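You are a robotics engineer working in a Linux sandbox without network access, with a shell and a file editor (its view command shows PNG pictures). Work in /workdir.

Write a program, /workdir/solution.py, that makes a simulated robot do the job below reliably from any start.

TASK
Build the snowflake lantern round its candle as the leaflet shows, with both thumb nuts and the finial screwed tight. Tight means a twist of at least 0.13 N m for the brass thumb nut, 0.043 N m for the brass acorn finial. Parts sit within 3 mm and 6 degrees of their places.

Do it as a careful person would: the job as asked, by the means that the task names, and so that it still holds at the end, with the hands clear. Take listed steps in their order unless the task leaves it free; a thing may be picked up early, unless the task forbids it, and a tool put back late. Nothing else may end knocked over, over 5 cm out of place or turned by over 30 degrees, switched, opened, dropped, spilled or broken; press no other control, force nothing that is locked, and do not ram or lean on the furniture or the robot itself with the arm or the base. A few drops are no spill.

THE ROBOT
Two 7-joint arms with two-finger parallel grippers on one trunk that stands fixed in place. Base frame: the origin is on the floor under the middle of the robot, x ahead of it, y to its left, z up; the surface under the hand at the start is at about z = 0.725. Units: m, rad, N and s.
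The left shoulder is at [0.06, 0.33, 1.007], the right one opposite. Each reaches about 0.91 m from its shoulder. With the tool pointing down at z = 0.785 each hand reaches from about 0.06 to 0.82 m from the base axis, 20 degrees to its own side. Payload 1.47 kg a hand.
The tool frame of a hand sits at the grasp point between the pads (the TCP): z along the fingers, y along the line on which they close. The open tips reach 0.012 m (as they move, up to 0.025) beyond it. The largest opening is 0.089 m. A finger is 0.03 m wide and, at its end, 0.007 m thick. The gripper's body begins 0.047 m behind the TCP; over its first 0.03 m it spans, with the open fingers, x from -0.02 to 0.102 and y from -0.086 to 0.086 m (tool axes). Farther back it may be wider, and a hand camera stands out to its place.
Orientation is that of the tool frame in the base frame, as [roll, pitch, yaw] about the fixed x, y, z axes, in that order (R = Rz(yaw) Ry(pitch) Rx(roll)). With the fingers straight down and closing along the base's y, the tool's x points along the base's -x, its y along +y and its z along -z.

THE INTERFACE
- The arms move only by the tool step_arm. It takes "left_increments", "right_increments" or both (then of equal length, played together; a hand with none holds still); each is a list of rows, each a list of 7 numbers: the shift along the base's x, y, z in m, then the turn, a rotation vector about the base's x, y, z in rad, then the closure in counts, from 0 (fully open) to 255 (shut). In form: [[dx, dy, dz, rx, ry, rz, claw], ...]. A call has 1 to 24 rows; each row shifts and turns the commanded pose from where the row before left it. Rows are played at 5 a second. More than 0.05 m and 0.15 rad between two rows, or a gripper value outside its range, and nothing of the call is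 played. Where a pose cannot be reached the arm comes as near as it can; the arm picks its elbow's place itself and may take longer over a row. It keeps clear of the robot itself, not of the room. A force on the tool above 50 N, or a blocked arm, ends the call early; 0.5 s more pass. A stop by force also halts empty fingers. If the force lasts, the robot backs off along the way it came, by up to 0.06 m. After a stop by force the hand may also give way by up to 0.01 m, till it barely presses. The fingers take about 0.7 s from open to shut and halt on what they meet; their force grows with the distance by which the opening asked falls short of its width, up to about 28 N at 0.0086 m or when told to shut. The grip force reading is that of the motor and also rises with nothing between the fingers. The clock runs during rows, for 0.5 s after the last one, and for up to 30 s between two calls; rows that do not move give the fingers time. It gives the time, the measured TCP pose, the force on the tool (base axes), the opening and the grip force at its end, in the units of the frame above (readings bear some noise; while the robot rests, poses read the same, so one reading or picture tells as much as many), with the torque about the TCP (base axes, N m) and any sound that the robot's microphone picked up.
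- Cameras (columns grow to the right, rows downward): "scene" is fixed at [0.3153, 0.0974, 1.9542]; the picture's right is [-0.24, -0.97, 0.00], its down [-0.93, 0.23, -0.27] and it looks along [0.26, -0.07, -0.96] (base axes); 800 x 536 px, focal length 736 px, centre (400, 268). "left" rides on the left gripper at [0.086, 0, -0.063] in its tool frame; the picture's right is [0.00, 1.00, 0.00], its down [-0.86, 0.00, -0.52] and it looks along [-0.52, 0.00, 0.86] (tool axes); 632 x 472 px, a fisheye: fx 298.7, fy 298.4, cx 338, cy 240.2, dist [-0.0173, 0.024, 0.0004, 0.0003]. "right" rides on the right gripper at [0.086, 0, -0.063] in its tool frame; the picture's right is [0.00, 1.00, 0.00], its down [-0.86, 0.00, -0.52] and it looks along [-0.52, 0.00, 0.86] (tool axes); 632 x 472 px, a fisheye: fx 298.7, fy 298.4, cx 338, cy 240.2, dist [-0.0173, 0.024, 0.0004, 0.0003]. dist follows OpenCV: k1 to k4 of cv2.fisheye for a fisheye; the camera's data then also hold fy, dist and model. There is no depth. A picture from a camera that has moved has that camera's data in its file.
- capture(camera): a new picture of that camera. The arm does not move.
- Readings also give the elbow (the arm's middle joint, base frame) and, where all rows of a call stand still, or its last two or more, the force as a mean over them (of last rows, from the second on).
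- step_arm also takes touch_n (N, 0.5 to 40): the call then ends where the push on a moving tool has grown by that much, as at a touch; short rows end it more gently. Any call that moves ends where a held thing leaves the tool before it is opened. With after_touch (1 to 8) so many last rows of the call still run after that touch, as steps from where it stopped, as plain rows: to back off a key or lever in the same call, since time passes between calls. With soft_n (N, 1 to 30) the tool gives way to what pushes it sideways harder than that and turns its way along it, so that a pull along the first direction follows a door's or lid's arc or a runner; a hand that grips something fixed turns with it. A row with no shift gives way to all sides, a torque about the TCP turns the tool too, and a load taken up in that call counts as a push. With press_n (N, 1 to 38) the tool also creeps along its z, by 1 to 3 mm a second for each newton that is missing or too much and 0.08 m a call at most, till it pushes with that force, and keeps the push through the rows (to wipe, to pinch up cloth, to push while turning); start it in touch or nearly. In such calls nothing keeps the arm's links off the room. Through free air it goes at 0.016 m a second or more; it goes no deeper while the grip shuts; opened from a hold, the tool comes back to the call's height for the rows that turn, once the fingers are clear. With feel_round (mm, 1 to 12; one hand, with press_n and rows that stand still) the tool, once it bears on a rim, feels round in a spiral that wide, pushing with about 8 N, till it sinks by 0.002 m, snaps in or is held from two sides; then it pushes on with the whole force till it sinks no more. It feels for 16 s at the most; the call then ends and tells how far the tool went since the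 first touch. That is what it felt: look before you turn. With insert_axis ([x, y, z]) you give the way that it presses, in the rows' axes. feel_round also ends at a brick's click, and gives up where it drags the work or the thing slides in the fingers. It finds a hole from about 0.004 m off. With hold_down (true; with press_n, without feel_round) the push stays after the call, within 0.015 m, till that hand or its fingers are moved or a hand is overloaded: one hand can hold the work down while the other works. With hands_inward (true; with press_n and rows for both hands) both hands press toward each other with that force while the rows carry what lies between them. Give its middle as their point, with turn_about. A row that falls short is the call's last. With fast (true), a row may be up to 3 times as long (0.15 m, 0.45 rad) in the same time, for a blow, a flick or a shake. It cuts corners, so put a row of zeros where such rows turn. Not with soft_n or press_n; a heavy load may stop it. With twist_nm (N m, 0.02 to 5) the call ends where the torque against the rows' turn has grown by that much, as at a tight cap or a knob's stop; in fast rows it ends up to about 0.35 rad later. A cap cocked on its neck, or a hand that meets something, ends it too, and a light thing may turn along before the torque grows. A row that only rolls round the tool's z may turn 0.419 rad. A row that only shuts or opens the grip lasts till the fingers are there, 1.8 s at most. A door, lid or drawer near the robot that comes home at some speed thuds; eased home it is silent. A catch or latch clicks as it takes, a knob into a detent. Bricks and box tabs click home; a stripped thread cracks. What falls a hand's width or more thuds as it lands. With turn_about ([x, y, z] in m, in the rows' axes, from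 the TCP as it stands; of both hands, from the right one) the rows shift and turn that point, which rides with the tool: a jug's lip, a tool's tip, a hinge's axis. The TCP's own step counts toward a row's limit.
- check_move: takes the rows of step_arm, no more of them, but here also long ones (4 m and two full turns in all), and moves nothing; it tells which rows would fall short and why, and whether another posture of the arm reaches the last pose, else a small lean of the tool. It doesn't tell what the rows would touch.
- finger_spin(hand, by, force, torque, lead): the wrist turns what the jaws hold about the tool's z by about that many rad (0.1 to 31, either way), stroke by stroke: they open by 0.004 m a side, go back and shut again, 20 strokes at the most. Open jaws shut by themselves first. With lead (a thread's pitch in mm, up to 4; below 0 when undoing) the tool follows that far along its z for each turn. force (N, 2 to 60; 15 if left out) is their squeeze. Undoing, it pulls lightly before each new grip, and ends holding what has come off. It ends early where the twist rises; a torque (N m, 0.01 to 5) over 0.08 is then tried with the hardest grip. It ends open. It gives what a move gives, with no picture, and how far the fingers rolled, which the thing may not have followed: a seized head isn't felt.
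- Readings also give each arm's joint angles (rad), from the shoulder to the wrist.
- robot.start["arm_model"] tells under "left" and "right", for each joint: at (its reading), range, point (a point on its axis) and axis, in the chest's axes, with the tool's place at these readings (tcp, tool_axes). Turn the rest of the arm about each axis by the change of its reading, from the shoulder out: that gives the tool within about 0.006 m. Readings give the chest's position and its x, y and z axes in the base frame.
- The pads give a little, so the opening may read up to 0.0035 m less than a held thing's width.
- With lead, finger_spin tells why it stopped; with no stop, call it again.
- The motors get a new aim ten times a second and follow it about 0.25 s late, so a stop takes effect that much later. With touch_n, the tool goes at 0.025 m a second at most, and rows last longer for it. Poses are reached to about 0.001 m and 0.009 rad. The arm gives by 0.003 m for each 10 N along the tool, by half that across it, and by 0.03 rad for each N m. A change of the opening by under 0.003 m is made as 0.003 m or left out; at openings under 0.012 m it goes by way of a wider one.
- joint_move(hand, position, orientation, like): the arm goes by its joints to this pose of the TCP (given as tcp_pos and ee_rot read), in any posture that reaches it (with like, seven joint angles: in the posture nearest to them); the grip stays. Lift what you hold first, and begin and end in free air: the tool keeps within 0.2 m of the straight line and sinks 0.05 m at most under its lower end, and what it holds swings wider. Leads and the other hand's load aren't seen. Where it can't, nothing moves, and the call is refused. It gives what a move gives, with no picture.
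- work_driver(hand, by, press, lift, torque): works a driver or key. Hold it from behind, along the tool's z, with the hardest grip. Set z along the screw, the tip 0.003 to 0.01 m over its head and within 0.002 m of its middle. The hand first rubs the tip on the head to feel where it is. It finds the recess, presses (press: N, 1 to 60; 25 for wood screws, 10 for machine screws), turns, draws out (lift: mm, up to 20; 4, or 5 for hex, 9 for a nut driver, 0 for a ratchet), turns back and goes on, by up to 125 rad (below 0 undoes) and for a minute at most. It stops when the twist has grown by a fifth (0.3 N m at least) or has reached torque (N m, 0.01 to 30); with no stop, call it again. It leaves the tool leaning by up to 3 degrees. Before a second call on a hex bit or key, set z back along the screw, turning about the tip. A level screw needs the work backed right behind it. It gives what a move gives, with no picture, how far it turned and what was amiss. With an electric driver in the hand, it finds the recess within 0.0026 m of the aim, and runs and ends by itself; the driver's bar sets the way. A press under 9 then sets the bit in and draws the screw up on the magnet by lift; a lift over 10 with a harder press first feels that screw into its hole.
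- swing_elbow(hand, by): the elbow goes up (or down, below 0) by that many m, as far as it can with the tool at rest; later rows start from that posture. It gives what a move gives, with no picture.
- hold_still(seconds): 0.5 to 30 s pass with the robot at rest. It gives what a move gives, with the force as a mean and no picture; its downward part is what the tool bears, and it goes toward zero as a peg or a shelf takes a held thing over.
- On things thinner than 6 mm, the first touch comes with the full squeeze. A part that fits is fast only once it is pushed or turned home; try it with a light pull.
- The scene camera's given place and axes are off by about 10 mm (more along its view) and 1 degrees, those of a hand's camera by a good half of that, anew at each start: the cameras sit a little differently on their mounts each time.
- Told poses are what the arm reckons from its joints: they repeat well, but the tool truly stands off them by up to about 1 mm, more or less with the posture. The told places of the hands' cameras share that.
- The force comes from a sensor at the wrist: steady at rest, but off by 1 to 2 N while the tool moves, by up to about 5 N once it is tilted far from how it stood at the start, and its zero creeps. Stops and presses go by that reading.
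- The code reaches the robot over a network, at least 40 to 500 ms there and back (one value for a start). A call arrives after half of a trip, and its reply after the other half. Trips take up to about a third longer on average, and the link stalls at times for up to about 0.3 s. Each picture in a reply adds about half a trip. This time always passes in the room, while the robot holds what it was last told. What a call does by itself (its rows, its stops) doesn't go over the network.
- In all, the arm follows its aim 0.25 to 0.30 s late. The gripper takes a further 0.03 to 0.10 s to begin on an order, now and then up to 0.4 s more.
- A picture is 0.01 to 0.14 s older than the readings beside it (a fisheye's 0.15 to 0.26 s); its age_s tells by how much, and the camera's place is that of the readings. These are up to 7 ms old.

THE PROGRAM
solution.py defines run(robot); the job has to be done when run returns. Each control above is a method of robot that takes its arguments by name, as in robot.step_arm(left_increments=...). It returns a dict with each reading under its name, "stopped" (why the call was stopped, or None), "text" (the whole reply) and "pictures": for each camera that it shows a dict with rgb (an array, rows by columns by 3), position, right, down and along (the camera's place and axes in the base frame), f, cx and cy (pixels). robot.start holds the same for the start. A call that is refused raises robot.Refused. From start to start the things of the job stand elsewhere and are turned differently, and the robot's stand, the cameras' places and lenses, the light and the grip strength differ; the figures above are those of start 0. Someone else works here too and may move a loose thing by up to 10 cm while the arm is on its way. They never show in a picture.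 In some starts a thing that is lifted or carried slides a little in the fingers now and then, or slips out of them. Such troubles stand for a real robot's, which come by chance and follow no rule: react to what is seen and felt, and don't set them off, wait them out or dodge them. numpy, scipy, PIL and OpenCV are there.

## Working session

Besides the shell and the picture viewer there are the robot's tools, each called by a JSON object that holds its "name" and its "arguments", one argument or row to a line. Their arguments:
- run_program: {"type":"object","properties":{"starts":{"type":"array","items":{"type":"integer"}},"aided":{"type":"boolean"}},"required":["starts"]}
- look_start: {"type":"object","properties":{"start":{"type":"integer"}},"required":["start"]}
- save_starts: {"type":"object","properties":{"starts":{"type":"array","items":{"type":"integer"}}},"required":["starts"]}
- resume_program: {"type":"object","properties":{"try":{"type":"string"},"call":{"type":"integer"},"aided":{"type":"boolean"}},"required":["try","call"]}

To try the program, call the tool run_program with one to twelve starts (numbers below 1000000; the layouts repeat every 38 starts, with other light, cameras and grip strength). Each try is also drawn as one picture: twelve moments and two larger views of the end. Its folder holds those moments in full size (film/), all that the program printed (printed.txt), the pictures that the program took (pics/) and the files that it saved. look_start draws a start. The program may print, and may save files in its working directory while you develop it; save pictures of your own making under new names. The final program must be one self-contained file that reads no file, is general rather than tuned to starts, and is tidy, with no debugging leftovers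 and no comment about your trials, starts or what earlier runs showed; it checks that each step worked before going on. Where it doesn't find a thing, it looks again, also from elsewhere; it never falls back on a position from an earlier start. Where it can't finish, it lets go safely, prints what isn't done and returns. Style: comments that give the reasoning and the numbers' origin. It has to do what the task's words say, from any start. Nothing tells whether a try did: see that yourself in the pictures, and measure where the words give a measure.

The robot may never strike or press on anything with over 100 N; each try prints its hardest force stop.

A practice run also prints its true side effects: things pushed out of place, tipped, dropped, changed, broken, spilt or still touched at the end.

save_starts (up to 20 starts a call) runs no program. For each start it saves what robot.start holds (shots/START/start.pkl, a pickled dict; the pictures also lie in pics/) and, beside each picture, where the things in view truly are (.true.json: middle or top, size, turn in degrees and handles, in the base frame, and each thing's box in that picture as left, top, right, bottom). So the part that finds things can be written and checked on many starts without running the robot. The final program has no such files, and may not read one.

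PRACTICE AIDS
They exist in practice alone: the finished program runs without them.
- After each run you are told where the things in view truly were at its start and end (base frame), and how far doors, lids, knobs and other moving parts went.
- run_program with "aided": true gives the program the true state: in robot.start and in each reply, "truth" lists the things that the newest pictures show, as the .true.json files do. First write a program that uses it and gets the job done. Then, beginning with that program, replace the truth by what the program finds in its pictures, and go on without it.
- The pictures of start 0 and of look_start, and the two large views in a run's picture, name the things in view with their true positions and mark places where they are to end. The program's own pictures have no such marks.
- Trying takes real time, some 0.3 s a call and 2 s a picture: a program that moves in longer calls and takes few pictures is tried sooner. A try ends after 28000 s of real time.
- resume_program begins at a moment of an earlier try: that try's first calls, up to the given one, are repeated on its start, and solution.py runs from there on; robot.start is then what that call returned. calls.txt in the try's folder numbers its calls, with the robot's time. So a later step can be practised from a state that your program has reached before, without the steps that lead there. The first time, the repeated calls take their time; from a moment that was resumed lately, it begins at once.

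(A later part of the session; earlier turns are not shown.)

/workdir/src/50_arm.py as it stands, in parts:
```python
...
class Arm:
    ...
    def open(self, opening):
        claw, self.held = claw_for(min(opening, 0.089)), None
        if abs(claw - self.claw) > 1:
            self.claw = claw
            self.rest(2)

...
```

```bash
cd /workdir && wc -l src/*.py && cat src/80_job.py
```

```text
   159 src/10_geom.py
   151 src/20_parts.py
   105 src/30_kin.py
   216 src/40_vision.py
   213 src/45_find.py
   157 src/50_arm.py
   185 src/60_plan.py
   340 src/65_grips.py
   170 src/70_watch.py
   384 src/80_job.py
  2080 total
# ---------------------------------------------------------------- the job

# Twists to screw to: 1.5 and 2.5 times what counts as tight, since the wrist's reading scatters by 0.02 N m;
# and what is enough where the pads slip before that.
TWIST = {NUT: (0.2, 0.16), FINIAL: (0.11, 0.085)}
# Where a part that misses its seat comes to rest, over that seat, and by how much it may miss, in mm.
LEDGE = {CANDLE: (7, 1.5), PANE: (150, 1), RIM: (24, 1.2), ROOF: (8.1, 1.4)}
SEATED = 2.5 * MM   # a part that stands less high than this over its seat is in it
PATIENCE = 12       # setbacks with one part before the job is given up
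# The spots at which a part is tried, in steps of what it may miss by: round its seat, or along it.
ABOUT = [r * heading(2 * np.pi * k / n) for r, n in ((0, 2), (1, 6), (2, 10)) for k in range(n)]
ALONG = [k * heading(way) for k in range(7) for way in (0, np.pi)][1:]


class Job(Watcher):
    def __init__(self, robot):
        super().__init__(robot)
        self.troubles = Setback, robot.Refused, ValueError   # the last where a picture leaves a fit unsolvable
        self.prepared = False
        self.screwing = None   # the arm, the part and the tool's pose at the top of its thread, till that is tight

    def take(self, arm, thing, grip):
        """Take a thing by a planned grip. False if a look shows that the plan no longer fits."""
        target, hold = thing.base or thing, inv(thing.T) @ grip   # a pane is found by its holder
        out, failed, askew = way_out(thing, grip), thing.failed_grips, thing.askew
        thing.failed_grips = failed + [grip]   # so it stays if a setback ends this call
        self.use(arm)
        arm.open(opening_for(thing, grip))
        # The first look is from higher up, where there is room for it, since the thing may have been moved.
        first = self.raised(arm, shifted(grip, out), grip[2, 3] + out[2] + 0.03)
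        roomy = self.effort(arm, first, 0 * UP, arm.opening, [thing]) < np.inf
        self.travel(arm, first if roomy else shifted(grip, out))
        for near in (False, True):
            if near:
                self.mind_arm(arm, thing.T @ hold)
                arm.move(shifted(thing.T @ hold, out), 20 * MM)
            if self.see(arm, target) > 0.015:
                thing.failed_grips = failed
                return False
        grip = thing.T @ hold
        arm.settle(shifted(grip, out))
        if not arm.move(grip, 5 * MM, touch_n=4) and np.linalg.norm((arm.at - grip)[:3, 3]) > 2.5 * MM:
            target.lost = True
            raise Setback(f'the fingers met something on their way to the {thing.name}')
        arm.close()
        least = min(thing.kind.width, thing.kind.height) if skewed(thing, grip) else thing.kind.width
        spare = min(4 * MM, least / 2)
        if not least - spare < arm.opening < width_for(thing, grip) + spare:
            target.lost = True
            raise Setback(f'the fingers did not close on the {thing.name} as they should')
        arm.hold(thing, arm.at @ gripped(thing, arm.at))
        thing.failed_grips, thing.fell = [], False
        if thing.kind is not FRAME:
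            arm.shift(out, 10 * MM)
            if askew:
                self.back_away(arm)
        return True

    def let_go(self, arm, out):
        arm.open(arm.opening + 0.014)
        arm.shift(out, 20 * MM)

    def put_down(self, arm, put):
        """Set the held thing on the table, with the tool as in put."""
        thing, out = arm.held, -HOVER * put[:3, 2]
        self.travel(arm, shifted(put, out))
        view = arm.look()
        self.see_in_hand(arm, view)
        self.notice(view)
        T = put @ arm.grasp
        if self.gap(apply(T, thing.kind.skin), [thing]).min() < 0.01:
            raise Setback(f'the spot for the {thing.name} is no longer free')
        self.mind_arm(arm, put)
        over = np.r_[apply(T, thing.kind.shape.points), apply(put, hand_skin(thing.kind.width))][:, 2].min() - TABLE
        if arm.move(shifted(put, (7 * MM - over) * UP), 5 * MM, touch_n=4):
            arm.lower(0.016)
        if not arm.stopped:
            raise Setback(f'the {thing.name} did not come to rest on the table')
        swung = apply(thing.T, thing.kind.shape.points)[:, 2].min() > TABLE + 0.012   # it touches far too soon
        arm.open(arm.opening + 0.014)
        thing.put(resting(thing.kind, thing.T))
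        arm.shift(out, 20 * MM)
        if swung:
            thing.lost = thing.fell = True
            raise Setback(f'the {thing.name} had swung round in the fingers')

    def drag_frame(self):
        """Where the job can't be done as things stand, draw the frame nearer by one of its posts."""
        for _ in range(8):
            way = None if self.rehearse() else self.plan_drag()
            if not way:
                return
            arm, grip, shift, blockers, swept = way
            if blockers:
                arm, grip, put = self.put_aside(blockers[0], swept)
                if self.take(arm, blockers[0], grip):
                    self.put_down(arm, put)
            elif self.take(arm, self.frame, grip):
                arm.shift(2 * MM * UP)   # this takes most of its weight off the table
                if not arm.shift(shift, 5 * MM, touch_n=12):
                    raise Setback('the frame caught on something')
                arm.lower(5 * MM)
                self.let_go(arm, 0.08 * UP)
                self.frame.put(upright(*self.frame.T[:2, 3], TABLE, yaw_of(self.frame.T)))

    def fetch(self, thing):
        """Gives the arm that holds a thing so that it can go to its seat."""
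        for _ in range(8):
            if thing not in self.others():
                raise Setback(f'the {thing.name} has not been found')
            way = self.plan(thing) or self.inspect(thing.base or thing) and self.plan(thing)
            if not way:
                (thing.base or thing).lost, thing.failed_grips = True, []
                for arm in self.arms:
                    arm.barred = []
                raise Setback(f'no way to bring the {thing.name} to its place')
            arm, grip, put = way
            if self.take(arm, thing, grip):
                if put is None:
                    return arm
                self.put_down(arm, put)
        raise Setback(f'the {thing.name} could not be taken')

    def bring(self, arm):
        """Carry the held part over a seat, till a look shows the lantern where it was thought to be. Gives the seat."""
        thing = arm.held
        self.use(arm)
        for _ in range(4):
            ways = self.seatings(arm, thing, arm.grasp)
            if not ways:
                break
            _, T, seat = ways[0]
            T = shifted(T, self.headroom(thing.kind, seat) * UP)
            if thing.kind is RIM:   # it would hide the frame, so that is looked at from a step aside
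                aside = 0.13 * unit((T @ arm.grasp - T)[:3, 3] * [1, 1, 0])
                self.travel(arm, self.raised(arm, shifted(T, aside), 0.98))
            else:
                self.travel(arm, T)
            if self.see_lantern(arm) < 8 * MM:
                if thing.kind is RIM:
                    self.travel(arm, T)
                    self.see_in_hand(arm, arm.look())
                return self.seats(FINIAL)[0] if thing.kind is FINIAL else seat
        raise Setback(f'the {thing.name} could not be brought over its seat')

    def hover(self, arm, place, height):
        """Hold the part's foot exactly over a pose. False if it meets something on the way."""
        T = max(tool_poses(arm.held.kind, place, arm.grasp), key=lambda T: np.trace(T[:3, :3] @ arm.at[:3, :3].T))
        if not arm.held.kind.turns and tilt_of(T) < .035:   # a tilt of under 2 degrees does no harm
            T = tool(T[:3, 3], yaw_and_lean(T)[0])
            T = shifted(T, (place - T @ arm.grasp)[:3, 3])
        T = shifted(T, height * UP)
        if np.linalg.norm((T - arm.at)[:3, 3]) > 3 * MM and not arm.move(T, 5 * MM, touch_n=4):
            return False
        arm.settle(T, arm.grasp[:3, 3])
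        return True

    def feel_top(self, arm, thing, place):
        """Let go of a part and touch it with shut fingers. Gives how much higher its top is than it should be."""
        def excess():
            tips = apply(arm.at, [(x, 0, finger_reach(0.)) for x in (-0.014, 0.014)])
            return tips[:, 2].min() - place[2, 3] - thing.kind.height

        self.let_go(arm, (0.02 - excess()) * UP)
        arm.close()
        arm.lower(excess() + 4 * MM)
        found = excess()
        arm.shift(0.015 * UP, 10 * MM)
        return found

    def set_in(self, arm, place, ledge, step):
        """Lower the candle, a pane, the rim or the roof into its place. Only a part that has found its recess, grooves,
        studs or window gets down to the seat's height; one that lands higher is tried a little to the side."""
        thing, clear = arm.held, ledge + 5 * MM
        # A pane's grooves are wide; it is its length that only just fits.
        for offset in ALONG if thing.kind is PANE else ABOUT:
            if self.hover(arm, place @ pose(step * offset), clear):
                # Slowly past the ledge (for a pane the studs' tops, then the posts'), faster on, slowly at the end.
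                if not arm.lower(clear - ledge + (29 if thing.kind is PANE else 4) * MM):
                    way = (thing.T - place)[2, 3] - 4 * MM
                    if way < 4 * MM or not arm.lower(way, 4 * MM, 8):
                        arm.lower(9 * MM)
            height = (thing.T - place)[2, 3]
            if abs(height) < SEATED:
                return
            if thing.kind is PANE and height < min(0.025, ledge / 2):   # it may be down, having slid in the fingers
                hold = inv(shifted(place, height * UP)) @ arm.at
                height = self.feel_top(arm, thing, place)
                if height < SEATED:
                    return
                arm.open(opening_for(thing, arm.at))
                arm.move(shifted(place, height * UP) @ hold, 5 * MM, touch_n=4)
                arm.close()
                arm.hold(thing, shifted(place, height * UP))
            clear = max(clear, height + 4 * MM)
            arm.shift((clear - height) * UP, 5 * MM)
            self.see_in_hand(arm, arm.look())
        raise Setback(f'the {thing.name} does not go into its seat')

    def set_on_stud(self, arm, seat):
        """A nut or the finial has found its stud when it has dropped to the start of the thread, or when a light pull
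        lifts more than the part itself. A nut that is upside down takes no hold, and slides on to the rim."""
        def height():
            return (thing.T - self.frame.T @ seat)[2, 3]

        thing, slid = arm.held, 0
        # A plain push lets the hole's chamfer do its work. For a nut the robot then feels round; that would tip the
        # loose roof, so the finial is tried at one spot after another.
        offsets, searches = (np.zeros((5, 3)), [{}, {'feel_round': 3}]) if thing.kind is NUT else (ABOUT, [{}])
        for offset in offsets:
            if self.hover(arm, self.frame.T @ seat @ pose(1.6 * MM * offset), 15 * MM):   # studs are 11 or 12 mm high
                weight = arm.weigh()
                touched = arm.lower(15 * MM)
                for search in searches:
                    if height() > THREAD + SEATED:
                        arm.rest(8, press_n=5, **search)
                if touched and abs(height() - THREAD) < SEATED:
                    return
                slid += height() < SEATED
                arm.shift(4 * MM * UP, 2 * MM, touch_n=4)
                if arm.weigh() > weight + 1 and arm.lower(9 * MM):   # the roof alone weighs 2 N
                    return
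            arm.shift(max(15 * MM - height(), 0) * UP, 5 * MM)
            if thing.kind is NUT and slid == 2:
                arm.hold(thing, turned_over(NUT, thing.T))
                raise Setback(f'the {thing.name} is upside down')
            self.see_lantern(arm)
        raise Setback(f'the {thing.name} does not find its stud')

    def screw(self):
        """Turn a part down its thread of six turns (38 rad) at 1 mm each, till the twist has risen. It is gripped
        anew, since the wrist has to turn about the stud itself."""
        arm, thing, top = self.screwing
        arm.open(thing.kind.width + 8 * MM)
        if np.linalg.norm((thing.T - top)[:2, 3]) > 3 * MM:   # the search for the stud has moved the lantern
            arm.shift(0.04 * UP, 20 * MM)
        if np.linalg.norm((arm.at - top)[:3, 3]) > 0.015:   # that, or a setback has come between
            self.use(arm)
            self.travel(arm, shifted(top, 0.04 * UP))
            self.see(arm, self.frame)
            top[:2, 3] = thing.T[:2, 3]
            arm.settle(shifted(top, 0.04 * UP))
        for _ in range(8):
            sunk, slipping = min(thing.rolled / (2 * np.pi) * MM, THREAD), thing.rolled > 43
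            arm.settle(tool(top[:3, 3] - sunk * UP, yaw_and_lean(arm.at)[0]))
            went, tight = arm.spin(by=8 if slipping else min(31, 45 - thing.rolled), lead=.1 if slipping else 1.,
                                   torque=TWIST[thing.kind][slipping])
            thing.rolled += went
            arm.turn_back()
            early = tight and thing.rolled < 33 and went < 1.5   # it is fast sooner than it should be
            if tight and thing.rolled >= 33 or early and self.feel_top(arm, thing, thing.T) < SEATED:
                self.screwing = None
                return arm.shift(0.05 * UP, 20 * MM)
            if early:
                break
        raise Failure(f'the {thing.name} is on its stud, but does not screw down tight')

    def build_in(self, thing):
        arm = next((arm for arm in self.arms if arm.held is thing), None) or self.fetch(thing)
        seat = self.bring(arm)
        if thing.kind in TWIST:
            self.set_on_stud(arm, seat)
            # To screw it, the finger tips go down the part to 3.5 mm over its foot.
            height = (self.frame.T @ seat)[2, 3] + THREAD + 3.5 * MM + finger_reach(thing.kind.width)
            self.screwing = arm, thing, tool([*apply(thing.T, 4 * MM * UP)[:2], height], yaw_and_lean(arm.at)[0])
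        else:
            self.set_in(arm, self.frame.T @ seat, *np.array(LEDGE[thing.kind]) * MM)
        if arm.held:
            arm.open(arm.opening + (8 * MM if self.screwing else 0.014))
        thing.put(self.frame.T @ seat, self.frame)
        if thing.kind is RIM:
            self.frame.kind = CAGE
        if self.screwing:
            self.screw()
        else:
            arm.shift((0.1 if thing.kind is CANDLE else 0.05) * UP, 20 * MM)

    def free_slots(self):
        return [self.holder.T @ pose((0, y, SLOT_FLOOR)) for y in SLOTS
                if all(abs(pane.local[1, 3] - y) > 0.01 for pane in self.things if pane.base is self.holder)]

    def put_back(self, arm):
        """Empty the hand: a pane goes into a free slot of the holder, anything else to a free spot."""
        thing, kind = arm.held, arm.held.kind
        self.use(arm)
        if kind is PANE:
            ledge = HOLDER.height - SLOT_FLOOR
            for _, T, slot in by_effort((self.effort(arm, T, 2 * ledge * UP, kind.width, [thing]), T, slot)
                                        for slot in self.free_slots() for T in tool_poses(kind, slot, arm.grasp)):
                self.travel(arm, shifted(T, 2 * ledge * UP))
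                self.set_in(arm, slot, ledge, 1 * MM)
                self.let_go(arm, HOVER * UP)
                return thing.put(slot, self.holder)
        else:
            way = setting(thing, arm.grasp, True) or setting(thing, arm.grasp, False)
            for spot in self.free_spots(thing) if way else []:
                for put in self.puttings(arm, thing, way[1], spot):
                    return self.put_down(arm, put)
        raise Setback(f'there is no place to put the {thing.name} down')

    def feel_for(self, pane):
        """A pane is too clear to be looked for. But one that slips out over its slot or its seat falls into that.
        In a seat its top is felt; in a slot it may lean, and the next grip will tell."""
        arm = min(self.arms, key=lambda arm: np.linalg.norm(arm.at[:3, 3] - pane.middle))
        places = [(slot, self.holder) for slot in self.free_slots()]
        for place, base in places + [(self.frame.T @ seat, self.frame) for seat in self.seats(PANE)]:
            if np.linalg.norm((place - pane.T)[:2, 3]) < 0.02:
                place = nearest_turn(PANE, place, pane.T)
                if base is self.frame:
                    self.travel(arm, shifted(place @ inv(arm.grasp), 0.05 * UP))
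                if base is self.holder or abs(self.feel_top(arm, pane, place)) < SEATED:
                    pane.lost = pane.fell = False
                    return pane.put(place, base)
        raise Failure('a pane has fallen over, and is too wide to be picked up flat')

    def draw_back(self):
        """Bring both hands into free air, wherever a setback has left them."""
        for arm in self.arms:
            if arm.held is self.frame:
                arm.lower(5 * MM)
                arm.held, self.frame.lost = None, True
            if not arm.held and arm.claw == 255:
                arm.open(arm.opening + 0.014)
            self.back_away(arm)

    def work(self):
        """The job, from the start or from where a setback has left it."""
        self.draw_back()
        for thing in self.things:
            if thing.kind is PANE and thing.fell:
                self.feel_for(thing)
        if any(thing.lost for thing in self.loose()):
            self.survey()
        for arm in self.arms:   # a part is taken anew, but a pane is kept: its slot is harder to hit than its seat
            if arm.held and arm.held.kind is not PANE:
                self.put_back(arm)
        if self.frame.lost:
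            raise Setback('the frame has not been found')
        if not self.prepared:
            self.drag_frame()
            self.learn_cameras()
            self.prepared = True
        if self.screwing:
            self.screw()
        while thing := self.arms[0].held or self.arms[1].held or self.next_part():
            self.build_in(thing)

    def wind_up(self):
        """Leave the hands empty and clear of the work, and tell what is not done."""
        for arm in 3 * self.arms:
            with suppress(*self.troubles):
                self.draw_back()
                if arm.held:
                    self.put_back(arm)
        for arm in self.arms:
            with suppress(*self.troubles):
                if arm.held:   # for want of a better place, it is set on whatever is below
                    arm.lower(arm.at[2, 3] - TABLE, 5 * MM, 5)
                    self.let_go(arm, HOVER * UP)
            with suppress(*self.troubles):
                self.park(arm)
        left = [thing.name for kind in ORDER for thing in self.things
                if thing.kind is kind and thing not in self.built()]
        if self.screwing:
            print('Not screwed tight:', self.screwing[1].name)
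        print('Not built in: ' + ', '.join(left) if left else 'All parts are in.')

    def run(self):
        setbacks = Counter()
        while setbacks[len(self.built())] < PATIENCE:
            try:
                self.work()
                break
            except self.troubles as trouble:
                print('Setback:', trouble)
                setbacks[len(self.built())] += 1
            except Failure as trouble:
                print('Not done:', trouble)
                break
        self.wind_up()


def run(robot):
    Job(robot).run()
```

```bash
cd /workdir && ls runs/046_start149 runs/046_start149/pics | head -80; grep -n "" runs/046_start149/calls.txt | sed -n 168,190p | cut -c1-250
```

```text
runs/046_start149:
calls.txt
film
film.png
log.txt
pics
printed.txt
shots.pkl
solution.py

runs/046_start149/pics:
000_left.json
000_left.png
000_right.json
000_right.png
000_scene.json
000_scene.png
009_right.json
009_right.png
014_right.json
014_right.png
019_right.json
019_right.png
025_left.json
025_left.png
030_left.json
030_left.png
035_left.json
035_left.png
043_left.json
043_left.png
048_left.json
048_left.png
053_left.json
053_left.png
058_left.json
058_left.png
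068_right.json
068_right.png
073_right.json
073_right.png
078_right.json
078_right.png
082_right.json
082_right.png
089_right.json
089_right.png
091_right.json
091_right.png
105_right.json
105_right.png
124_left.json
124_left.png
126_left.json
126_left.png
139_left.json
139_left.png
160_left.json
160_left.png
162_left.json
162_left.png
175_left.json
175_left.png
190_left.json
190_left.png
192_left.json
192_left.png
210_left.json
210_left.png
212_left.json
212_left.png
225_left.json
225_left.png
230_left.json
230_left.png
234_left.json
234_left.png
241_right.json
241_right.png
245_right.json
168:168 311.2 s step_arm
169:169 312.4 s step_arm
170:170 314.2 s step_arm
171:171 315.4 s swing_elbow
172:172 315.7 s check_move
173:173 317.2 s step_arm
174:174 318.7 s step_arm
175:175 320.0 s step_arm
176:176 320.3 s check_move
177:177 321.9 s step_arm
178:178 322.1 s capture
179:179 323.7 s step_arm
180:180 323.9 s capture
181:181 325.3 s step_arm
182:182 327.9 s step_arm
183:183 329.2 s step_arm
184:184 330.4 s step_arm
185:185 331.8 s step_arm
186:186 333.1 s step_arm
187:187 334.5 s step_arm
188:188 336.3 s step_arm
189:189 336.6 s check_move
190:190 342.2 s step_arm
```

```bash
cd /workdir && cat src/70_watch.py src/50_arm.py
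```

```text
# ---------------------------------------------------------------- seeing what is where

TABLE_TOP = (0.2, 1.05, -0.65, 0.65)   # the area that is searched
PARTS = (('frame', FRAME), ('leaflet', LEAFLET), ('rim', RIM), ('holder', HOLDER), ('roof', ROOF),
         ('candle', CANDLE), ('finial', FINIAL), ('nut', NUT), ('other nut', NUT))


class Watcher(Planner):
    def __init__(self, robot):
        super().__init__(robot)
        self.things = [Thing(name, kind, lying(kind) if kind is FINIAL else np.eye(4)) for name, kind in PARTS]
        self.frame, self.holder = (next(t for t in self.things if t.kind is kind) for kind in (FRAME, HOLDER))
        self.things += [Thing('pane', PANE, pose((0, y, SLOT_FLOOR)), self.holder) for y in SLOTS]
        self.viewpoints = cycle([(0, 0, 0), (-.1, .12, .7), (.05, -.08, -.5)])

    def hiders(self, thing):
        """The things that may hide a thing. Its own panes don't: they are clear."""
        return [other for other in self.others(thing) if not (other.base is thing and other.kind in (PANE, RIM))]

    def loose(self):
        """What stands or lies on the table by itself."""
        return [thing for thing in self.things
                if not thing.base and thing.kind is not PANE and all(thing is not arm.held for arm in self.arms)]

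    def visit(self, arm, stations):
        """Pictures from those of the (pose, opening) stations that the arm can get to."""
        self.use(arm)
        views = []
        for T, opening in stations:
            with suppress(Setback):
                arm.open(opening)
                self.travel(arm, self.raised(arm, T, T[2, 3]))
                views.append(arm.look())
        return views

    def overview(self):
        """Three pictures by each empty hand from over the leaflet's height. They overlap, so that whatever one hides
        another shows; from time to time the viewpoints differ."""
        views, (x, y, turn) = [], next(self.viewpoints)
        for arm in sorted(self.arms, key=lambda arm: abs(arm.at[1, 3])):   # the one that is in the way begins
            side = np.sign(arm.kin.shoulder[1])
            own = [] if arm.held else self.visit(arm, [
                (tool((px + x, side * (py + y), 1.08), side * (yaw + turn)), opening)
                for px, py, yaw, opening in ((.5, .42, -1.57, .089), (.54, .1, -1.57, .06), (.54, .02, 1.57, .089))])
            if own and arm.mount is MOUNT:
                arm.balance = white_balance(own)
                calibrate(arm, own)
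            views += own
        return views

    def enter(self, thing, views, area):
        """Find a thing in some pictures and note its pose. True if it was found."""
        others = self.hiders(thing)
        T = find(thing, views, others, area)
        if T is None:
            return False
        thing.put(nearest_turn(thing.kind, T, thing.T))
        thing.lost, masks = False, [view.clear(others, thing) for view in views]
        if thing.kind is RIM or thing.kind is FRAME and not self.built(PANE):
            thing.put(turn_to_marks(thing.kind, views, masks, thing.T))
        return True

    def inspect(self, thing):
        """Find a thing anew in pictures from close by and from three sides. True if it was found."""
        arm = min(self.arms, key=lambda arm: np.linalg.norm(arm.kin.shoulder - thing.middle))
        p = thing.middle + 0.06 * unit(arm.kin.shoulder - thing.middle) + 0.17 * UP
        views = self.visit(arm, [(self.facing(arm, p, turn), 0.089) for turn in (1.2, 3.1, 5.1)])
        return bool(views) and self.enter(thing, views, around(thing.middle)) and self.track(views, thing)

    def survey(self):
        """Find all loose things afresh, the big ones first so that they are not taken for small ones."""
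        views, wanted = [], self.loose()
        for _ in range(3):
            views += self.overview()
            for thing in wanted:   # so that none of the brass parts hides another from a place that it has left
                thing.lost |= thing.kind.colour == 'brass'
            wanted = [thing for thing in wanted
                      if not self.enter(thing, views, TABLE_TOP if thing.lost else around(thing.middle))
                      and (thing.lost or thing.kind is not LEAFLET)]   # a fallen part may hide the leaflet's print
            for thing in wanted:
                thing.lost = True
            if not wanted:
                return

    def learn_cameras(self):
        """Each hand looks at the frame from four sides, with its fingers at four openings."""
        for arm in sorted(self.arms, key=lambda arm: abs(arm.at[1, 3])):
            over = self.frame.T[:3, 3] * [1, 1, 0] + 0.99 * UP
            poses = [self.facing(arm, over, turn) for turn in (.6, 2.2, 3.9, 5.5)]
            views = self.visit(arm, [(shifted(T, -0.03 * T[:3, 0]), opening)
                                     for T, opening in zip(poses, (.02, .089, .05, .089))])
            seen = [(view, self.frame.middle) for view in views if self.track([view], self.frame)]
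            views = [view for view, middle in seen if np.linalg.norm(middle - self.frame.middle) < 8 * MM]
            if views:
                calibrate(arm, views, self.frame, self.hiders(self.frame))

    def track(self, views, thing):
        """Bring the pose of a loose thing up to date from some pictures. True if they show it."""
        kind, masks = thing.kind, [view.clear(self.hiders(thing), thing) for view in views]
        if thing is self.frame:   # behind the frosted panes its red is washed out
            for (view, clear), pane in product(zip(views, masks), self.built(PANE)):
                clear &= view.silhouette(PANE.shape, pane.T) == 0
        if thing.askew:
            score, T = judged(kind, views, masks, *fit_freely(kind, views, masks, thing.T, spread=(4 * MM, .04)))
        elif kind.turns:
            score, T = judged(kind, views, masks, *fit_on_table(kind, views, masks, thing.T, (14, 8, 4, 2, 2)))
        else:
            score, T = identify(kind, views, masks, spot_of(kind, thing.T), None if thing.fell else thing.lies)
        if score < (.6 if thing is self.frame else .5):
            return self.enter(thing, views, around(thing.middle))
        thing.put(turn_to_marks(kind, views, masks, T) if kind is RIM else nearest_turn(kind, T, thing.T))
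        return True

    def notice(self, view, *but):
        """Look for the things that are in plain view no longer where they were, so as not to run into them."""
        for thing in self.loose():
            if thing not in but and thing.kind is not LEAFLET and not thing.lost:
                clear = view.clear(self.hiders(thing), thing)
                shape = view.silhouette(thing.kind.shape, thing.T) > 0
                if (np.count_nonzero(clear & shape) > max(60, .7 * np.count_nonzero(shape))
                        and lookup(clear, view.project(thing.middle))
                        and likeness(thing.kind, [view], [clear], thing.T) < .15):
                    self.enter(thing, [view], around(thing.middle))

    def see(self, arm, thing, view=None):
        """Look at a thing on the table. Gives how far it is from where it was thought to be."""
        view, before, lay = view or arm.look(), apply(thing.T, thing.kind.skin), thing.lies
        if not self.track([view], thing):
            thing.lost = True
            raise Setback(f'the {thing.name} is not where it was')
        self.notice(view, thing)
        return np.linalg.norm(apply(thing.T, thing.kind.skin) - before, axis=1).max() + (thing.lies != lay)

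    def see_in_hand(self, arm, view):
        """The pads keep a thing centred and square, but it may swing between them and slide down."""
        thing = arm.held
        if thing.kind is PANE:   # edge on, it is all but invisible
            return
        masks, fits = [view.clear(self.hiders(thing), thing)], []
        for slide in (0, 6 * MM, 12 * MM):
            T = shifted(thing.T, -slide * UP)
            about = arm.at @ pose(apply(inv(arm.at) @ T, thing.kind.held_at * UP) * [1, 0, 1])
            T, share = fit(thing.kind.shape, thing.kind.colour, [view], masks, T,
                           [2 * MM, .5 * MM, 6 * MM, .01, .03, .01], (16, 10, 5, 3, 2), about)
            fits.append((share - 2 * slide, T))
        share, T = max(fits, key=lambda found: found[0])
        if not thing.kind.turns and np.linalg.norm(rotvec(inv(thing.T) @ T)) < .055:
            # One picture gives a round thing's swing to 3 degrees and its distance to 2 mm, which is worse than
            # the grip does. Only a plain slide is taken from it, by how far the thing has moved across the view.
            ray = unit(thing.middle - view.camera[:3, 3])
            across = UP - ray[2] * ray
            rise = (apply(T, thing.kind.height / 2 * UP) - thing.middle) @ across / max(across @ across, .25)
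            T = shifted(thing.T, rise * UP * (abs(rise) > 1.5 * MM))
        if share > .4:
            arm.hold(thing, T)

    def see_lantern(self, arm):
        """Look at the held part and the lantern. Gives how far that is from where it was thought to be."""
        view = arm.look()
        self.see_in_hand(arm, view)
        moved = self.see(arm, self.frame, view)
        for roof in self.built(ROOF):   # it has 1.2 mm of play each way, and takes its stud along
            T, share = fit(ROOF.shape, 'green', [view], [view.clear(self.hiders(roof), roof)], roof.T,
                           [2 * MM, 2 * MM, 0, 0, 0, .03], (8, 4, 2, 2))
            if share < .4:   # in its seat nine tenths of its outline are found
                roof.put(roof.T)
                roof.lost = roof.fell = True
                raise Setback('the roof is not in its seat')
            roof.put(T, self.frame)
        return moved
# ---------------------------------------------------------------- one arm

class Setback(Exception):
    """Something did not go as planned; the step may be tried again."""


class Failure(Exception):
    """Something went wrong that another try won't mend."""


def claw_for(opening):
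    """The closure that gives an opening, from readings of the empty gripper."""
    return float(np.interp(opening / MM, [0, 8.1, 18.7, 25.5, 32.8, 36.9, 54.1, 88.9],
                           [255, 230, 200, 180, 160, 150, 100, 0]))


class Arm:
    def __init__(self, robot, side):
        self.robot, self.side = robot, side
        self.kin = Kinematics(robot.start['arm_model'][side], np.array(robot.start['chest position']))
        self.mount, self.balance = MOUNT, np.ones(3)
        self.held, self.grasp = None, None   # the thing in the fingers and its pose in the tool's frame
        self.barred = []   # poses to which it has found no way; plans keep off them
        self.read(robot.start)
        self.claw = claw_for(self.opening)

    def read(self, reply):
        position, angles, self.joints, self.force, self.torque = (
            np.array(reply[f'{self.side}_{key}'])
            for key in ('tcp_pos', 'ee_rot', 'joint angles', 'ft_force', 'wrist_torque'))
        self.at = pose(position, Rotation.from_euler('xyz', angles).as_matrix())
        self.opening, self.stopped = reply[f'{self.side}_opening'], reply['stopped']
        if self.held:
            self.held.put(self.at @ self.grasp)

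    def rows(self, poses):
        return [[*map(float, b[:3, 3] - a[:3, 3]), *map(float, rotvec(b[:3, :3] @ a[:3, :3].T)), self.claw]
                for a, b in zip([self.at] + poses, poses)]

    def step(self, rows, **options):
        reply = self.robot.step_arm(**{self.side + '_increments': rows}, **options)
        self.read(reply)
        # The pads give by up to 3.5 mm; a pane is thinner than that, but reads its own width.
        if self.held and self.opening < max(self.held.kind.width - 8 * MM, 1.5 * MM):
            thing, self.held = self.held, None
            thing.lost = thing.fell = True
            raise Setback(f'the {thing.name} slipped out of the fingers')
        return reply

    def rest(self, rows=3, **options):
        return self.step([[0.] * 6 + [self.claw]] * rows, **options)

    def weigh(self):
        """What the hand bears, in N over the sensor's zero. At rest this repeats to 0.3 N."""
        return -self.rest().get(self.side + '_mean force', self.force)[2]

    def play(self, poses, **options):
        """Go through the poses. True if the arm got there, False if a stop that was asked for ended it."""
        rows, ends = self.rows(poses + poses[-1:]), poses + poses[-1:]   # the last row lets the arm settle
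        for first in range(0, len(rows), 24):
            self.step(rows[first:first + 24], **options)
            if self.stopped and options:
                return False
            miss = inv(self.at) @ ends[min(first + 24, len(rows)) - 1]
            if self.stopped or np.linalg.norm(miss[:3, 3]) > 8 * MM or np.linalg.norm(rotvec(miss)) > .06:
                self.barred.append(poses[-1])
                trouble = f'the {self.side} arm did not get to the end of its path: {self.stopped or "it fell short"}'
                if not self.stopped:   # it may be pushing on something; after a stop it backs off by itself
                    self.step(self.rows([self.at @ pose(-np.clip(1.5 * miss[:3, 3], -0.025, 0.025))]))
                raise Setback(trouble)
        return True

    def move(self, T, step=MAX_SHIFT, **options):
        path = between(self.at, T, shift=step)
        if all(self.kin.follow(q, path[::-4][::-1]) is None for q in (self.joints, self.unwound())):
            raise Setback(f'a move is out of the reach of the {self.side} arm')
        return self.play(path, **options)

    def shift(self, d, step=MAX_SHIFT, **options):
        return self.move(shifted(self.at, d), step, **options)

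    def lower(self, depth, step=1 * MM, force=3):
        """Go down till something is touched; True if it was. Less than 3 N is lost in the sensor's noise."""
        return not self.shift(-depth * UP, step, touch_n=force)

    def settle(self, T, point=(0, 0, 0)):
        """Go to T and take out what the arm misses it by, judged at a point of the tool's frame."""
        self.move(T, 10 * MM)
        for _ in range(4):
            error = apply(T, point) - apply(self.at, point)
            if np.linalg.norm(error[:2]) < .35 * MM:
                return
            self.shift(error * [1, 1, 0])

    def unwound(self):
        """The joints, or where the shoulder's first and third have wound themselves up against each other (as they
        do when the upper arm passes the vertical) those of the plain posture."""
        q = self.kin.posture(self.at) if abs(self.joints[2]) > 1.2 else None
        if q is None:
            return self.joints
        return np.r_[q[:6], np.clip(self.joints[6] + wrap(q[6] - self.joints[6]), -2.95, 2.95)]

    def jump(self, T, joints):
        self.read(self.robot.joint_move(hand=self.side, position=T[:3, 3].tolist(), like=joints.tolist(),
                                        orientation=Rotation.from_matrix(T[:3, :3]).as_euler('xyz').tolist()))

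    def raise_elbow(self, tolerance=0.05):
        """From move to move the elbow wanders to one side; the plans count on it standing up."""
        posture = self.kin.posture(self.at)
        if posture is not None:
            sunk = self.kin.forward(posture)[1][3] - self.kin.forward(self.joints)[1][3]
            if np.linalg.norm(sunk) > tolerance:
                self.read(self.robot.swing_elbow(hand=self.side, by=max(0.02, 2 * float(sunk[2]))))

    def open(self, opening):
        claw, self.held = claw_for(min(opening, 0.089)), None
        if abs(claw - self.claw) > 1:
            self.claw = claw
            self.rest(2)

    def close(self):
        self.claw = 255.
        self.rest(1)
        self.rest(2)

    @property
    def load(self):
        """Points all over the held thing, in the tool's frame."""
        return apply(self.grasp, self.held.kind.skin) if self.held else np.zeros((0, 3))

    def hold(self, thing, T):
        self.held, self.grasp = thing, inv(self.at) @ T
        thing.put(T)

    def spin(self, **options):
        """Screw on what lies between the fingers. Gives how far they rolled, and whether the twist was reached."""
        reply = self.robot.finger_spin(hand=self.side, **options)
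        self.read(reply)
        self.claw = claw_for(self.opening)
        return reply['fingers rolled'], 'torque asked' in str(reply['stopped'])

    def turn_back(self):
        """Screwing runs the last joint to its end and swings the elbow down; this undoes both, with open fingers."""
        plain = self.kin.posture(self.at)
        last = self.joints[6] + (0 if plain is None else wrap(plain[6] - self.joints[6]))
        if abs(last) > 2:
            self.play(between(self.at, self.at @ upright(0, 0, 0, (1.5 - abs(last)) * np.sign(last * self.kin.roll))))
        self.raise_elbow(0.04)

    def look(self):
        return View(self.robot.capture(camera=self.side)['pictures'][self.side], self)

    def reaches(self, poses):
        """The robot's own verdict on a path, which knows how the arms and the trunk keep apart."""
        every = int(np.ceil(len(poses) / 24))
        verdict = self.robot.check_move(**{self.side + '_increments': self.rows(poses[::-every][::-1])})
        return not any('fall short' in key for key in verdict)
```

```bash
cd /workdir && python - <<'E'
from PIL import Image
ims=[Image.open(f'runs/046_start149/pics/{n}_left.png') for n in (190,192,210,212)]
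w,h=ims[0].size
g=Image.new('RGB',(2*w,2*h))
for i,m in enumerate(ims): g.paste(m,((i%2)*w,(i//2)*h))
g.save('view/a.jpg',quality=88)
E
ls runs/046_start149/film; cat runs/046_start149/printed.txt | tail -20 | cut -c1-400
```

```text
00_0s.png
01_39s.png
02_95s.png
03_140s.png
04_195s.png
05_279s.png
06_385s.png
07_543s.png
08_756s.png
09_892s.png
10_1050s.png
11_1234s.png
```

View /workdir/view/a.jpg

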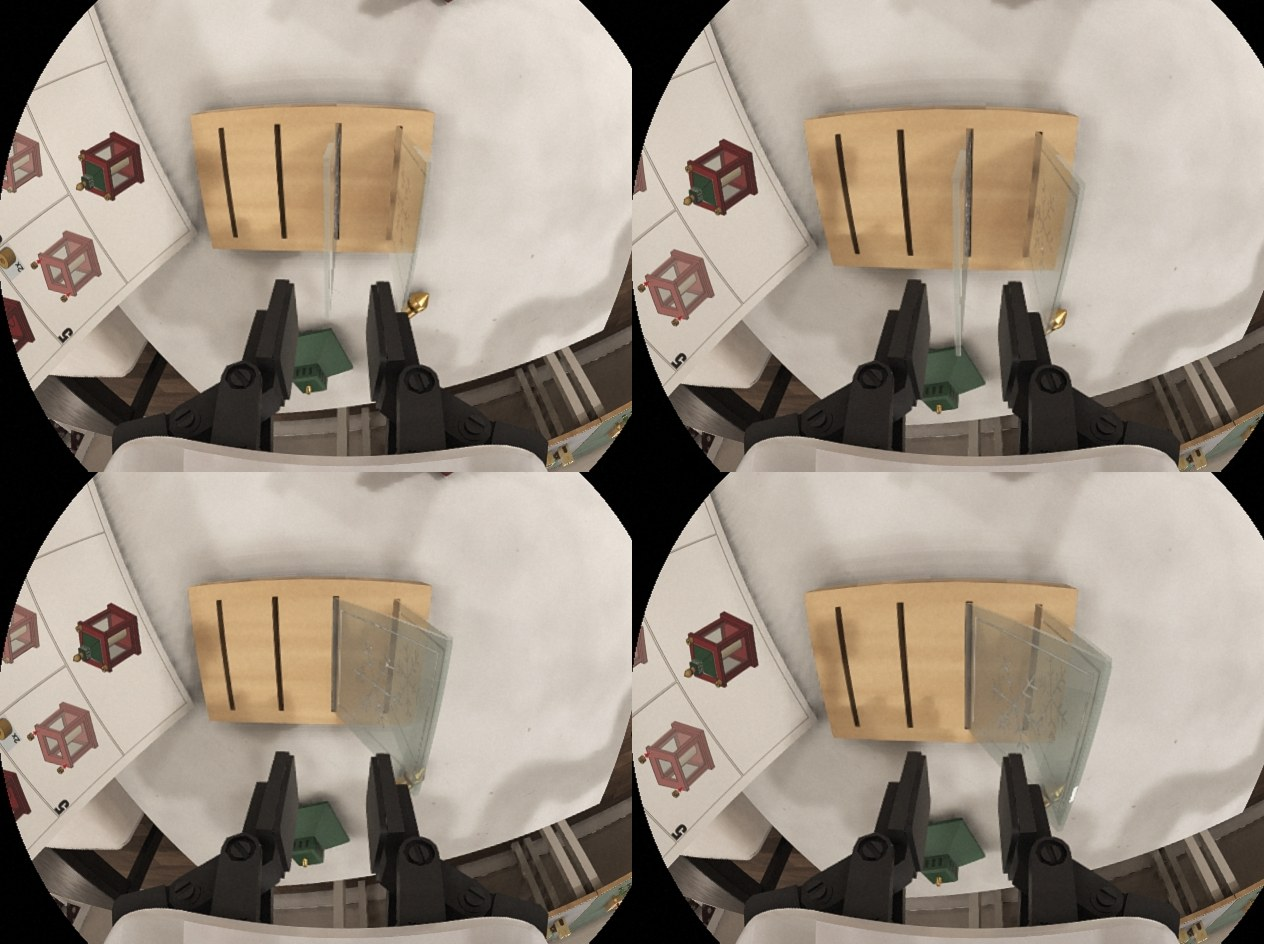

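```bash
cd /workdir && for d in runs/0{36,37,38,39,40,41,42,43,44,46}_start*; do [ -f $d/log.txt ] && grep -B1 "pane slipped out" $d/log.txt | grep STOP | sed "s|^|$d |" | cut -c1-170; done; ls -d runs/0{36,37,38,39,40,41,42,43,44,46}_start* | wc -l; cat dev/sum.py
```

```text
runs/036_start119  218.9 c122    STOP in row 5 (left hand): the held thing left the tool; the comman [0.7222, 0.1146, 0.8894] [0.2, -0.6, -0.2] [0.11, 0.01, -0.01] {}
runs/038_start121  273.2 c151    STOP in row 5 (left hand): the held thing left the tool; the comman [0.6043, 0.219, 0.8901] [0.8, -0.2, -0.1] [0.02, 0.12, 0.0] {}
runs/038_start123  281.2 c157    STOP in row 5 (left hand): the held thing left the tool; the comman [0.6509, 0.1646, 1.0193] [-0.3, 0.0, 0.3] [0.0, -0.05, 0.0] {}
runs/038_start126  396.7 c208    STOP in row 5 (right hand): the held thing left the tool; the comma [0.5641, 0.1301, 0.89] [0.3, -0.2, -0.4] [0.01, 0.04, 0.0] {}
runs/044_start139  371.8 c209    STOP in row 5 (left hand): the held thing left the tool; the comman [0.5692, 0.1784, 0.8903] [0.4, 0.5, 0.4] [-0.06, 0.07, 0.01] {}
runs/046_start149  317.2 c173    STOP in row 4 (left hand): the held thing left the tool; the comman [0.6614, 0.1549, 1.0102] [-0.6, 0.1, -0.6] [0.0, -0.08, 0.01] {}
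55
import sys,glob,re
for d in sorted(glob.glob(f'/workdir/runs/{sys.argv[1]}_start*'),key=lambda d:int(d.split('start')[1])):
    L=open(d+'/log.txt').read().split('\n'); out=[]; cur=''; hov=0
    for l in L:
        c=l[7:12].strip(); m=re.search(r'build_in (.*)',l)
        if m: cur=m[1]; hov=0
        if '= hover' in l:
            hov+=1
            if hov==2: out.append(f'{c} retry-{cur}')
        if 'PRINT' in l and 'All parts' not in l: out.append(c+' '+l.split('PRINT')[1].replace('Setback: ','').replace('the ','').strip()[:60])
        if '= feel_top' in l: out.append(c+' top '+l.split()[4])
        if 'JUMP' in l: out.append('J')
        if 'CHECK' in l: out.append('K')
        if 'take False' in l: out.append(c+' replan-'+cur)
        if 'Traceback' in l: out.append('CRASH '+' '.join(L[-5:])[-200:])
        if re.search(r'take \w+ frame',l): out.append('drag')
    print(d.split('/')[-1],'OK' if any('All parts' in l for l in L) else 'FAIL',L[-2][:6],'; '.join(out)[:700])
```

```bash
cd /workdir && awk '$2 ~ /^c/ {n=substr($2,2)+0; if (n>=66 && n<=330) print}' runs/046_start153/log.txt | grep -v "park\|   look\|hover\|STOP in" | cut -c1-190 | head -120
```

```text
 154.6 c86   build_in candle
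 154.6 c86    take right candle <0.6744 -0.1791 0.8124 y103.8 t0.0>
 164.1 c91     = see 0.0016 candle <0.6740 -0.1776 0.7250 y0.0 t0.0> ttilt 0 err [0.0, -0.6, -0.5] yaw 38.0 
 165.6 c93     = see 0.0003 candle <0.6743 -0.1777 0.7250 y0.0 t0.0> ttilt 0 err [0.3, -0.7, -0.5] yaw 38.0 
 177.9 c102  PRINT Setback: the candle slipped out of the fingers
 177.9 c102  draw_back
 179.3 c103  survey
 211.5 c127   swing_elbow {'hand': 'left', 'by': 0.02}
 217.0 c130   = enter True frame <0.4829 -0.0617 0.7250 y91.7 t0.0> ttilt 0 err [-0.1, 0.3, -12.0] yaw -0.3 
 217.0 c130   = enter True leaflet <0.8860 -0.0660 0.7250 y1.0 t0.0>notruth 
 217.0 c130   = enter True rim <0.5769 -0.3838 0.7250 y132.7 t0.0> ttilt 0 err [-0.1, 0.2, 0.0] yaw -0.3 
 217.0 c130   = enter True holder <0.4924 0.1650 0.7250 y61.5 t0.0> ttilt 0 err [-0.6, 1.0, 0.0] yaw 0.5 
 217.0 c130   = enter True roof <0.6033 0.3565 0.7250 y10.3 t0.0> ttilt 0 err [0.3, 0.5, -5.3] yaw 0.3 
 217.0 c130   = enter True candle <0.6695 -0.1770 0.7250 y0.0 t0.0> ttilt 0 err [0.5, -0.0, -0.5] yaw 43.0 
 217.0 c130   = enter True finial <0.7238 0.2641 0.7348 y4.8 t85.3> ttilt 85 err [0.8, 0.7, -0.6] yaw 0.8 cpu 4
 217.0 c130   = enter True nut <0.5274 -0.2146 0.7250 y0.0 t0.0> ttilt 0 err [-0.6, 0.4, 0.1] yaw 16.0 cpu 4
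 217.0 c130   = enter True other nut <0.6840 -0.0183 0.7250 y0.0 t0.0> ttilt 0 err [-0.0, 0.7, 0.1] yaw -20.0 cpu 4
 217.0 c130  build_in candle
 217.0 c130   take right candle <0.6695 -0.1770 0.8124 y104.1 t0.0>
 240.7 c134    swing_elbow {'hand': 'right', 'by': 0.02}
 244.8 c137    = see 0.0006 candle <0.6691 -0.1775 0.7250 y0.0 t0.0> ttilt 0 err [0.1, -0.5, -0.5] yaw 43.0 
 246.3 c139    = see 0.0004 candle <0.6695 -0.1775 0.7250 y0.0 t0.0> ttilt 0 err [0.5, -0.5, -0.5] yaw 43.0 
 254.9 c144   = take True op 0.0491 
 254.9 c144   bring right
 259.4 c147    = see_in_hand None grasp [0.8, 0.0, 87.8] tilt 0.4  ttilt 1 err [-0.3, 0.4, 1.1] yaw 42.5 
 259.4 c147    = see 0.0002 frame <0.4828 -0.0617 0.7250 y91.7 t0.0> ttilt 0 err [-0.2, 0.3, -12.0] yaw -0.3 
 259.4 c147   = bring <0.0000 0.0000 0.0130 y0.0 t0.0>  
 259.4 c147   set_in right <0.4828 -0.0617 0.7380 y91.7 t0.0> 0.0070 0.0015
 275.4 c155    = lower False (0.0090)<0.4821 -0.0619 0.8291 y1.6 t0.1>[ 0.2 -0.1 -1.9] foot 0.7413 
 276.8 c156    = lower True (0.0090)<0.4824 -0.0616 0.8283 y1.6 t0.1>[-0.2 -0.5 -0.3] foot 0.7405 
 278.2 c158    = see_in_hand None grasp [0.8, 0.0, 87.8] tilt 0.3  ttilt 0 err [0.6, -0.1, 1.7] yaw 42.5 
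 286.2 c164    = lower False (0.0090)<0.4821 -0.0617 0.8289 y1.6 t0.1>[ 0.2  0.  -1.6] foot 0.7411 
 287.6 c165    = lower True (0.0090)<0.4822 -0.0615 0.8284 y1.6 t0.1>[-0.1 -0.4  0.2] foot 0.7406 
 288.8 c167    = see_in_hand None grasp [0.8, 0.0, 87.8] tilt 0.3  ttilt 0 err [0.4, 0.2, 1.4] yaw 42.5 
 296.9 c173    = lower False (0.0090)<0.4827 -0.0601 0.8286 y1.6 t0.4>[-0.1 -0.1 -1.6] foot 0.7408 
 298.2 c174    = lower True (0.0090)<0.4828 -0.0601 0.8286 y1.6 t0.4>[-0.1 -0.4 -0.1] foot 0.7408 
 299.4 c176    = see_in_hand None grasp [0.8, 0.0, 87.8] tilt 0.3  ttilt 1 err [-0.1, -0.4, 1.5] yaw 42.5 
 306.8 c182    = lower True (0.0090)<0.4809 -0.0612 0.8324 y1.6 t0.1>[ 0.  -0.4 -1.5] foot 0.7446 
 308.0 c184    = see_in_hand None grasp [0.8, 0.0, 87.8] tilt 0.3  ttilt 0 err [0.6, 0.1, 1.5] yaw 42.5 
 312.0 c186    = lower False (0.0090)<0.4806 -0.0619 0.8299 y1.6 t0.5>[ 2.5  0.6 -0.7] foot 0.7421 
 313.3 c187    = lower True (0.0090)<0.4806 -0.0622 0.8288 y1.6 t0.3>[ 1.   0.4 -1.9] foot 0.7410 
 314.5 c189    = see_in_hand None grasp [0.8, 0.0, 87.8] tilt 0.2  ttilt 1 err [-0.5, 0.7, 1.7] yaw 42.5 
 318.5 c191    = lower True (0.0090)<0.4822 -0.0631 0.8313 y2.1 t0.1>[-0.3 -0.2 -1.7] foot 0.7435 
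 319.7 c193    = see_in_hand None grasp [0.8, 0.0, 87.8] tilt 0.2  ttilt 0 err [-0.3, -0.0, 1.6] yaw 42.0 
 327.5 c199    = lower True (0.0090)<0.4824 -0.0624 0.8312 y1.6 t0.1>[-0.7 -0.2 -1.4] foot 0.7434 
 328.7 c201    = see_in_hand None grasp [0.8, 0.0, 87.8] tilt 0.3  ttilt 0 err [0.1, 0.4, 1.9] yaw 42.5 
 334.9 c206    = lower True (0.0090)<0.4830 -0.0609 0.8336 y1.6 t0.0>[-0.6 -0.8 -0.7] foot 0.7458 
 335.9 c208    = see_in_hand None grasp [0.8, 0.0, 87.8] tilt 0.3  ttilt 0 err [-0.0, -0.0, 2.0] yaw 42.5 
 342.9 c214    = lower True (0.0090)<0.4825 -0.0572 0.8359 y1.6 t0.4>[ 0.  -0.4  0.1] foot 0.7481 
 343.9 c216    = see_in_hand None grasp [0.8, 0.0, 87.8] tilt 0.2  ttilt 0 err [0.1, 0.4, 1.7] yaw 42.5 
 352.1 c222    = lower True (0.0111)<0.4808 -0.0610 0.8328 y2.1 t0.1>[ 0.3 -0.7 -1.3] foot 0.7450 
 353.3 c224    = see_in_hand None grasp [0.8, 0.0, 87.8] tilt 0.3  ttilt 0 err [0.2, -0.2, 1.7] yaw 42.0 
 361.2 c230    = lower True (0.0111)<0.4798 -0.0611 0.8330 y1.6 t0.3>[ 1.4 -1.3 -1. ] foot 0.7452 
 362.4 c232    = see_in_hand None grasp [0.8, 0.0, 87.8] tilt 0.2  ttilt 0 err [0.4, 0.1, 2.1] yaw 42.5 
 370.8 c238    = lower False (0.0111)<0.4806 -0.0626 0.8294 y1.6 t0.0>[ 1.3  1.1 -1.1] foot 0.7416 
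 372.1 c239    = lower True (0.0090)<0.4805 -0.0627 0.8286 y1.6 t0.1>[ 1.3  0.9 -2.2] foot 0.7408 
 373.5 c241    = see_in_hand None grasp [0.8, 0.0, 87.8] tilt 0.2  ttilt 0 err [-0.7, 0.8, 1.7] yaw 42.5 
 378.9 c244    = lower False (0.0111)<0.4800 -0.0639 0.8289 y1.6 t0.4>[ 0.5  1.  -1.9] foot 0.7411 
 380.3 c245    = lower True (0.0090)<0.4802 -0.0638 0.8288 y1.6 t0.2>[ 0.4  0.3 -1.9] foot 0.7410 
 381.7 c247    = see_in_hand None grasp [0.8, 0.0, 87.8] tilt 0.4  ttilt 1 err [-0.3, 0.4, 1.4] yaw 42.5 
 385.6 c249    = lower True (0.0111)<0.4816 -0.0642 0.8332 y1.6 t0.3>[-0.5  0.8 -1.1] foot 0.7454 
 386.8 c251    = see_in_hand None grasp [0.8, 0.0, 87.8] tilt 0.4  ttilt 1 err [-0.4, -0.0, 1.9] yaw 42.5 
 394.1 c257    = lower True (0.0111)<0.4843 -0.0634 0.8353 y1.6 t0.3>[-0.1 -0.3 -0.1] foot 0.7475 
 395.1 c259    = see_in_hand None grasp [0.8, 0.0, 87.8] tilt 0.2  ttilt 0 err [0.2, 0.5, 1.6] yaw 42.5 
 402.5 c265    = lower True (0.0111)<0.4848 -0.0630 0.8354 y1.6 t0.2>[ 0.1 -0.1 -0.1] foot 0.7476 
 403.5 c267    = see_in_hand None grasp [0.8, 0.0, 87.8] tilt 0.4  ttilt 1 err [0.0, -0.1, 1.3] yaw 42.5 
 410.8 c273    = lower True (0.0111)<0.4842 -0.0603 0.8356 y1.5 t0.5>[-0.2  0.  -0.2] foot 0.7478 
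 411.8 c275    = see_in_hand None grasp [0.8, 0.0, 87.8] tilt 0.6  ttilt 1 err [-0.2, -0.3, 0.9] yaw 42.4 
 419.1 c281    = lower True (0.0111)<0.4837 -0.0599 0.8352 y2.1 t0.2>[ 0.1 -0.3 -0.2] foot 0.7474 
 420.1 c283    = see_in_hand None grasp [0.8, 0.0, 87.8] tilt 0.4  ttilt 1 err [0.2, 0.5, 1.8] yaw 42.0 
 420.1 c283  PRINT Setback: the candle does not go into its seat
 420.1 c283  draw_back
 421.6 c284  put_back right
 421.6 c284   put_down right <0.3249 0.0595 0.8098 y74.1 t0.2>
 426.3 c287    = see_in_hand None grasp [0.8, 0.0, 87.8] tilt 0.2  ttilt 0 err [0.2, -0.3, 2.1] yaw 42.8 
 430.2 c289    = lower True (0.0160)<0.3254 0.0589 0.8155 y73.8 t0.3>[-0.1 -0.1  0.3] foot 0.7277 
 432.8 c291  build_in candle
 432.8 c291   take right candle <0.3254 0.0595 0.8124 y-64.3 t0.0>
 438.6 c295    = see 0.0007 candle <0.3252 0.0601 0.7250 y0.0 t0.0> ttilt 0 err [0.2, 0.1, -0.5] yaw -17.0 
 440.1 c297    = see 0.0005 candle <0.3252 0.0606 0.7250 y0.0 t0.0> ttilt 0 err [0.2, 0.6, -0.5] yaw -17.0 
 452.7 c306   = take True op 0.0491 
 452.7 c306   bring right
 456.4 c309    = see_in_hand None grasp [0.4, -0.0, 87.7] tilt 0.4  ttilt 0 err [-0.8, 0.4, -0.8] yaw -17.4 
 456.4 c309    = see 0.0021 frame <0.4811 -0.0628 0.7250 y91.6 t0.0> ttilt 0 err [-0.9, 0.2, -12.0] yaw -0.4 
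 456.4 c309   = bring <0.0000 0.0000 0.0130 y0.0 t0.0>  
 456.4 c309   set_in right <0.4811 -0.0628 0.7380 y91.6 t0.0> 0.0070 0.0015
 472.3 c317    = lower False (0.0090)<0.4809 -0.0634 0.8294 y1.6 t0.1>[ 0.4  0.  -1.6] foot 0.7417 
 474.4 c318    = lower True (0.0090)<0.4808 -0.0633 0.8258 y1.6 t0.1>[ 0.1  0.  -1.4] foot 0.7381 
 477.4 c320  build_in pane
 477.4 c320   take right pane <0.5557 0.1306 0.8521 y61.5 t0.0>
 482.1 c324    = see 0.0031 holder <0.4926 0.1623 0.7250 y61.7 t0.0> ttilt 0 err [-0.4, -1.7, 0.0] yaw 0.7 
 483.4 c326    = see 0.0013 holder <0.4928 0.1633 0.7250 y61.6 t0.0> ttilt 0 err [-0.2, -0.7, 0.0] yaw 0.6 
```

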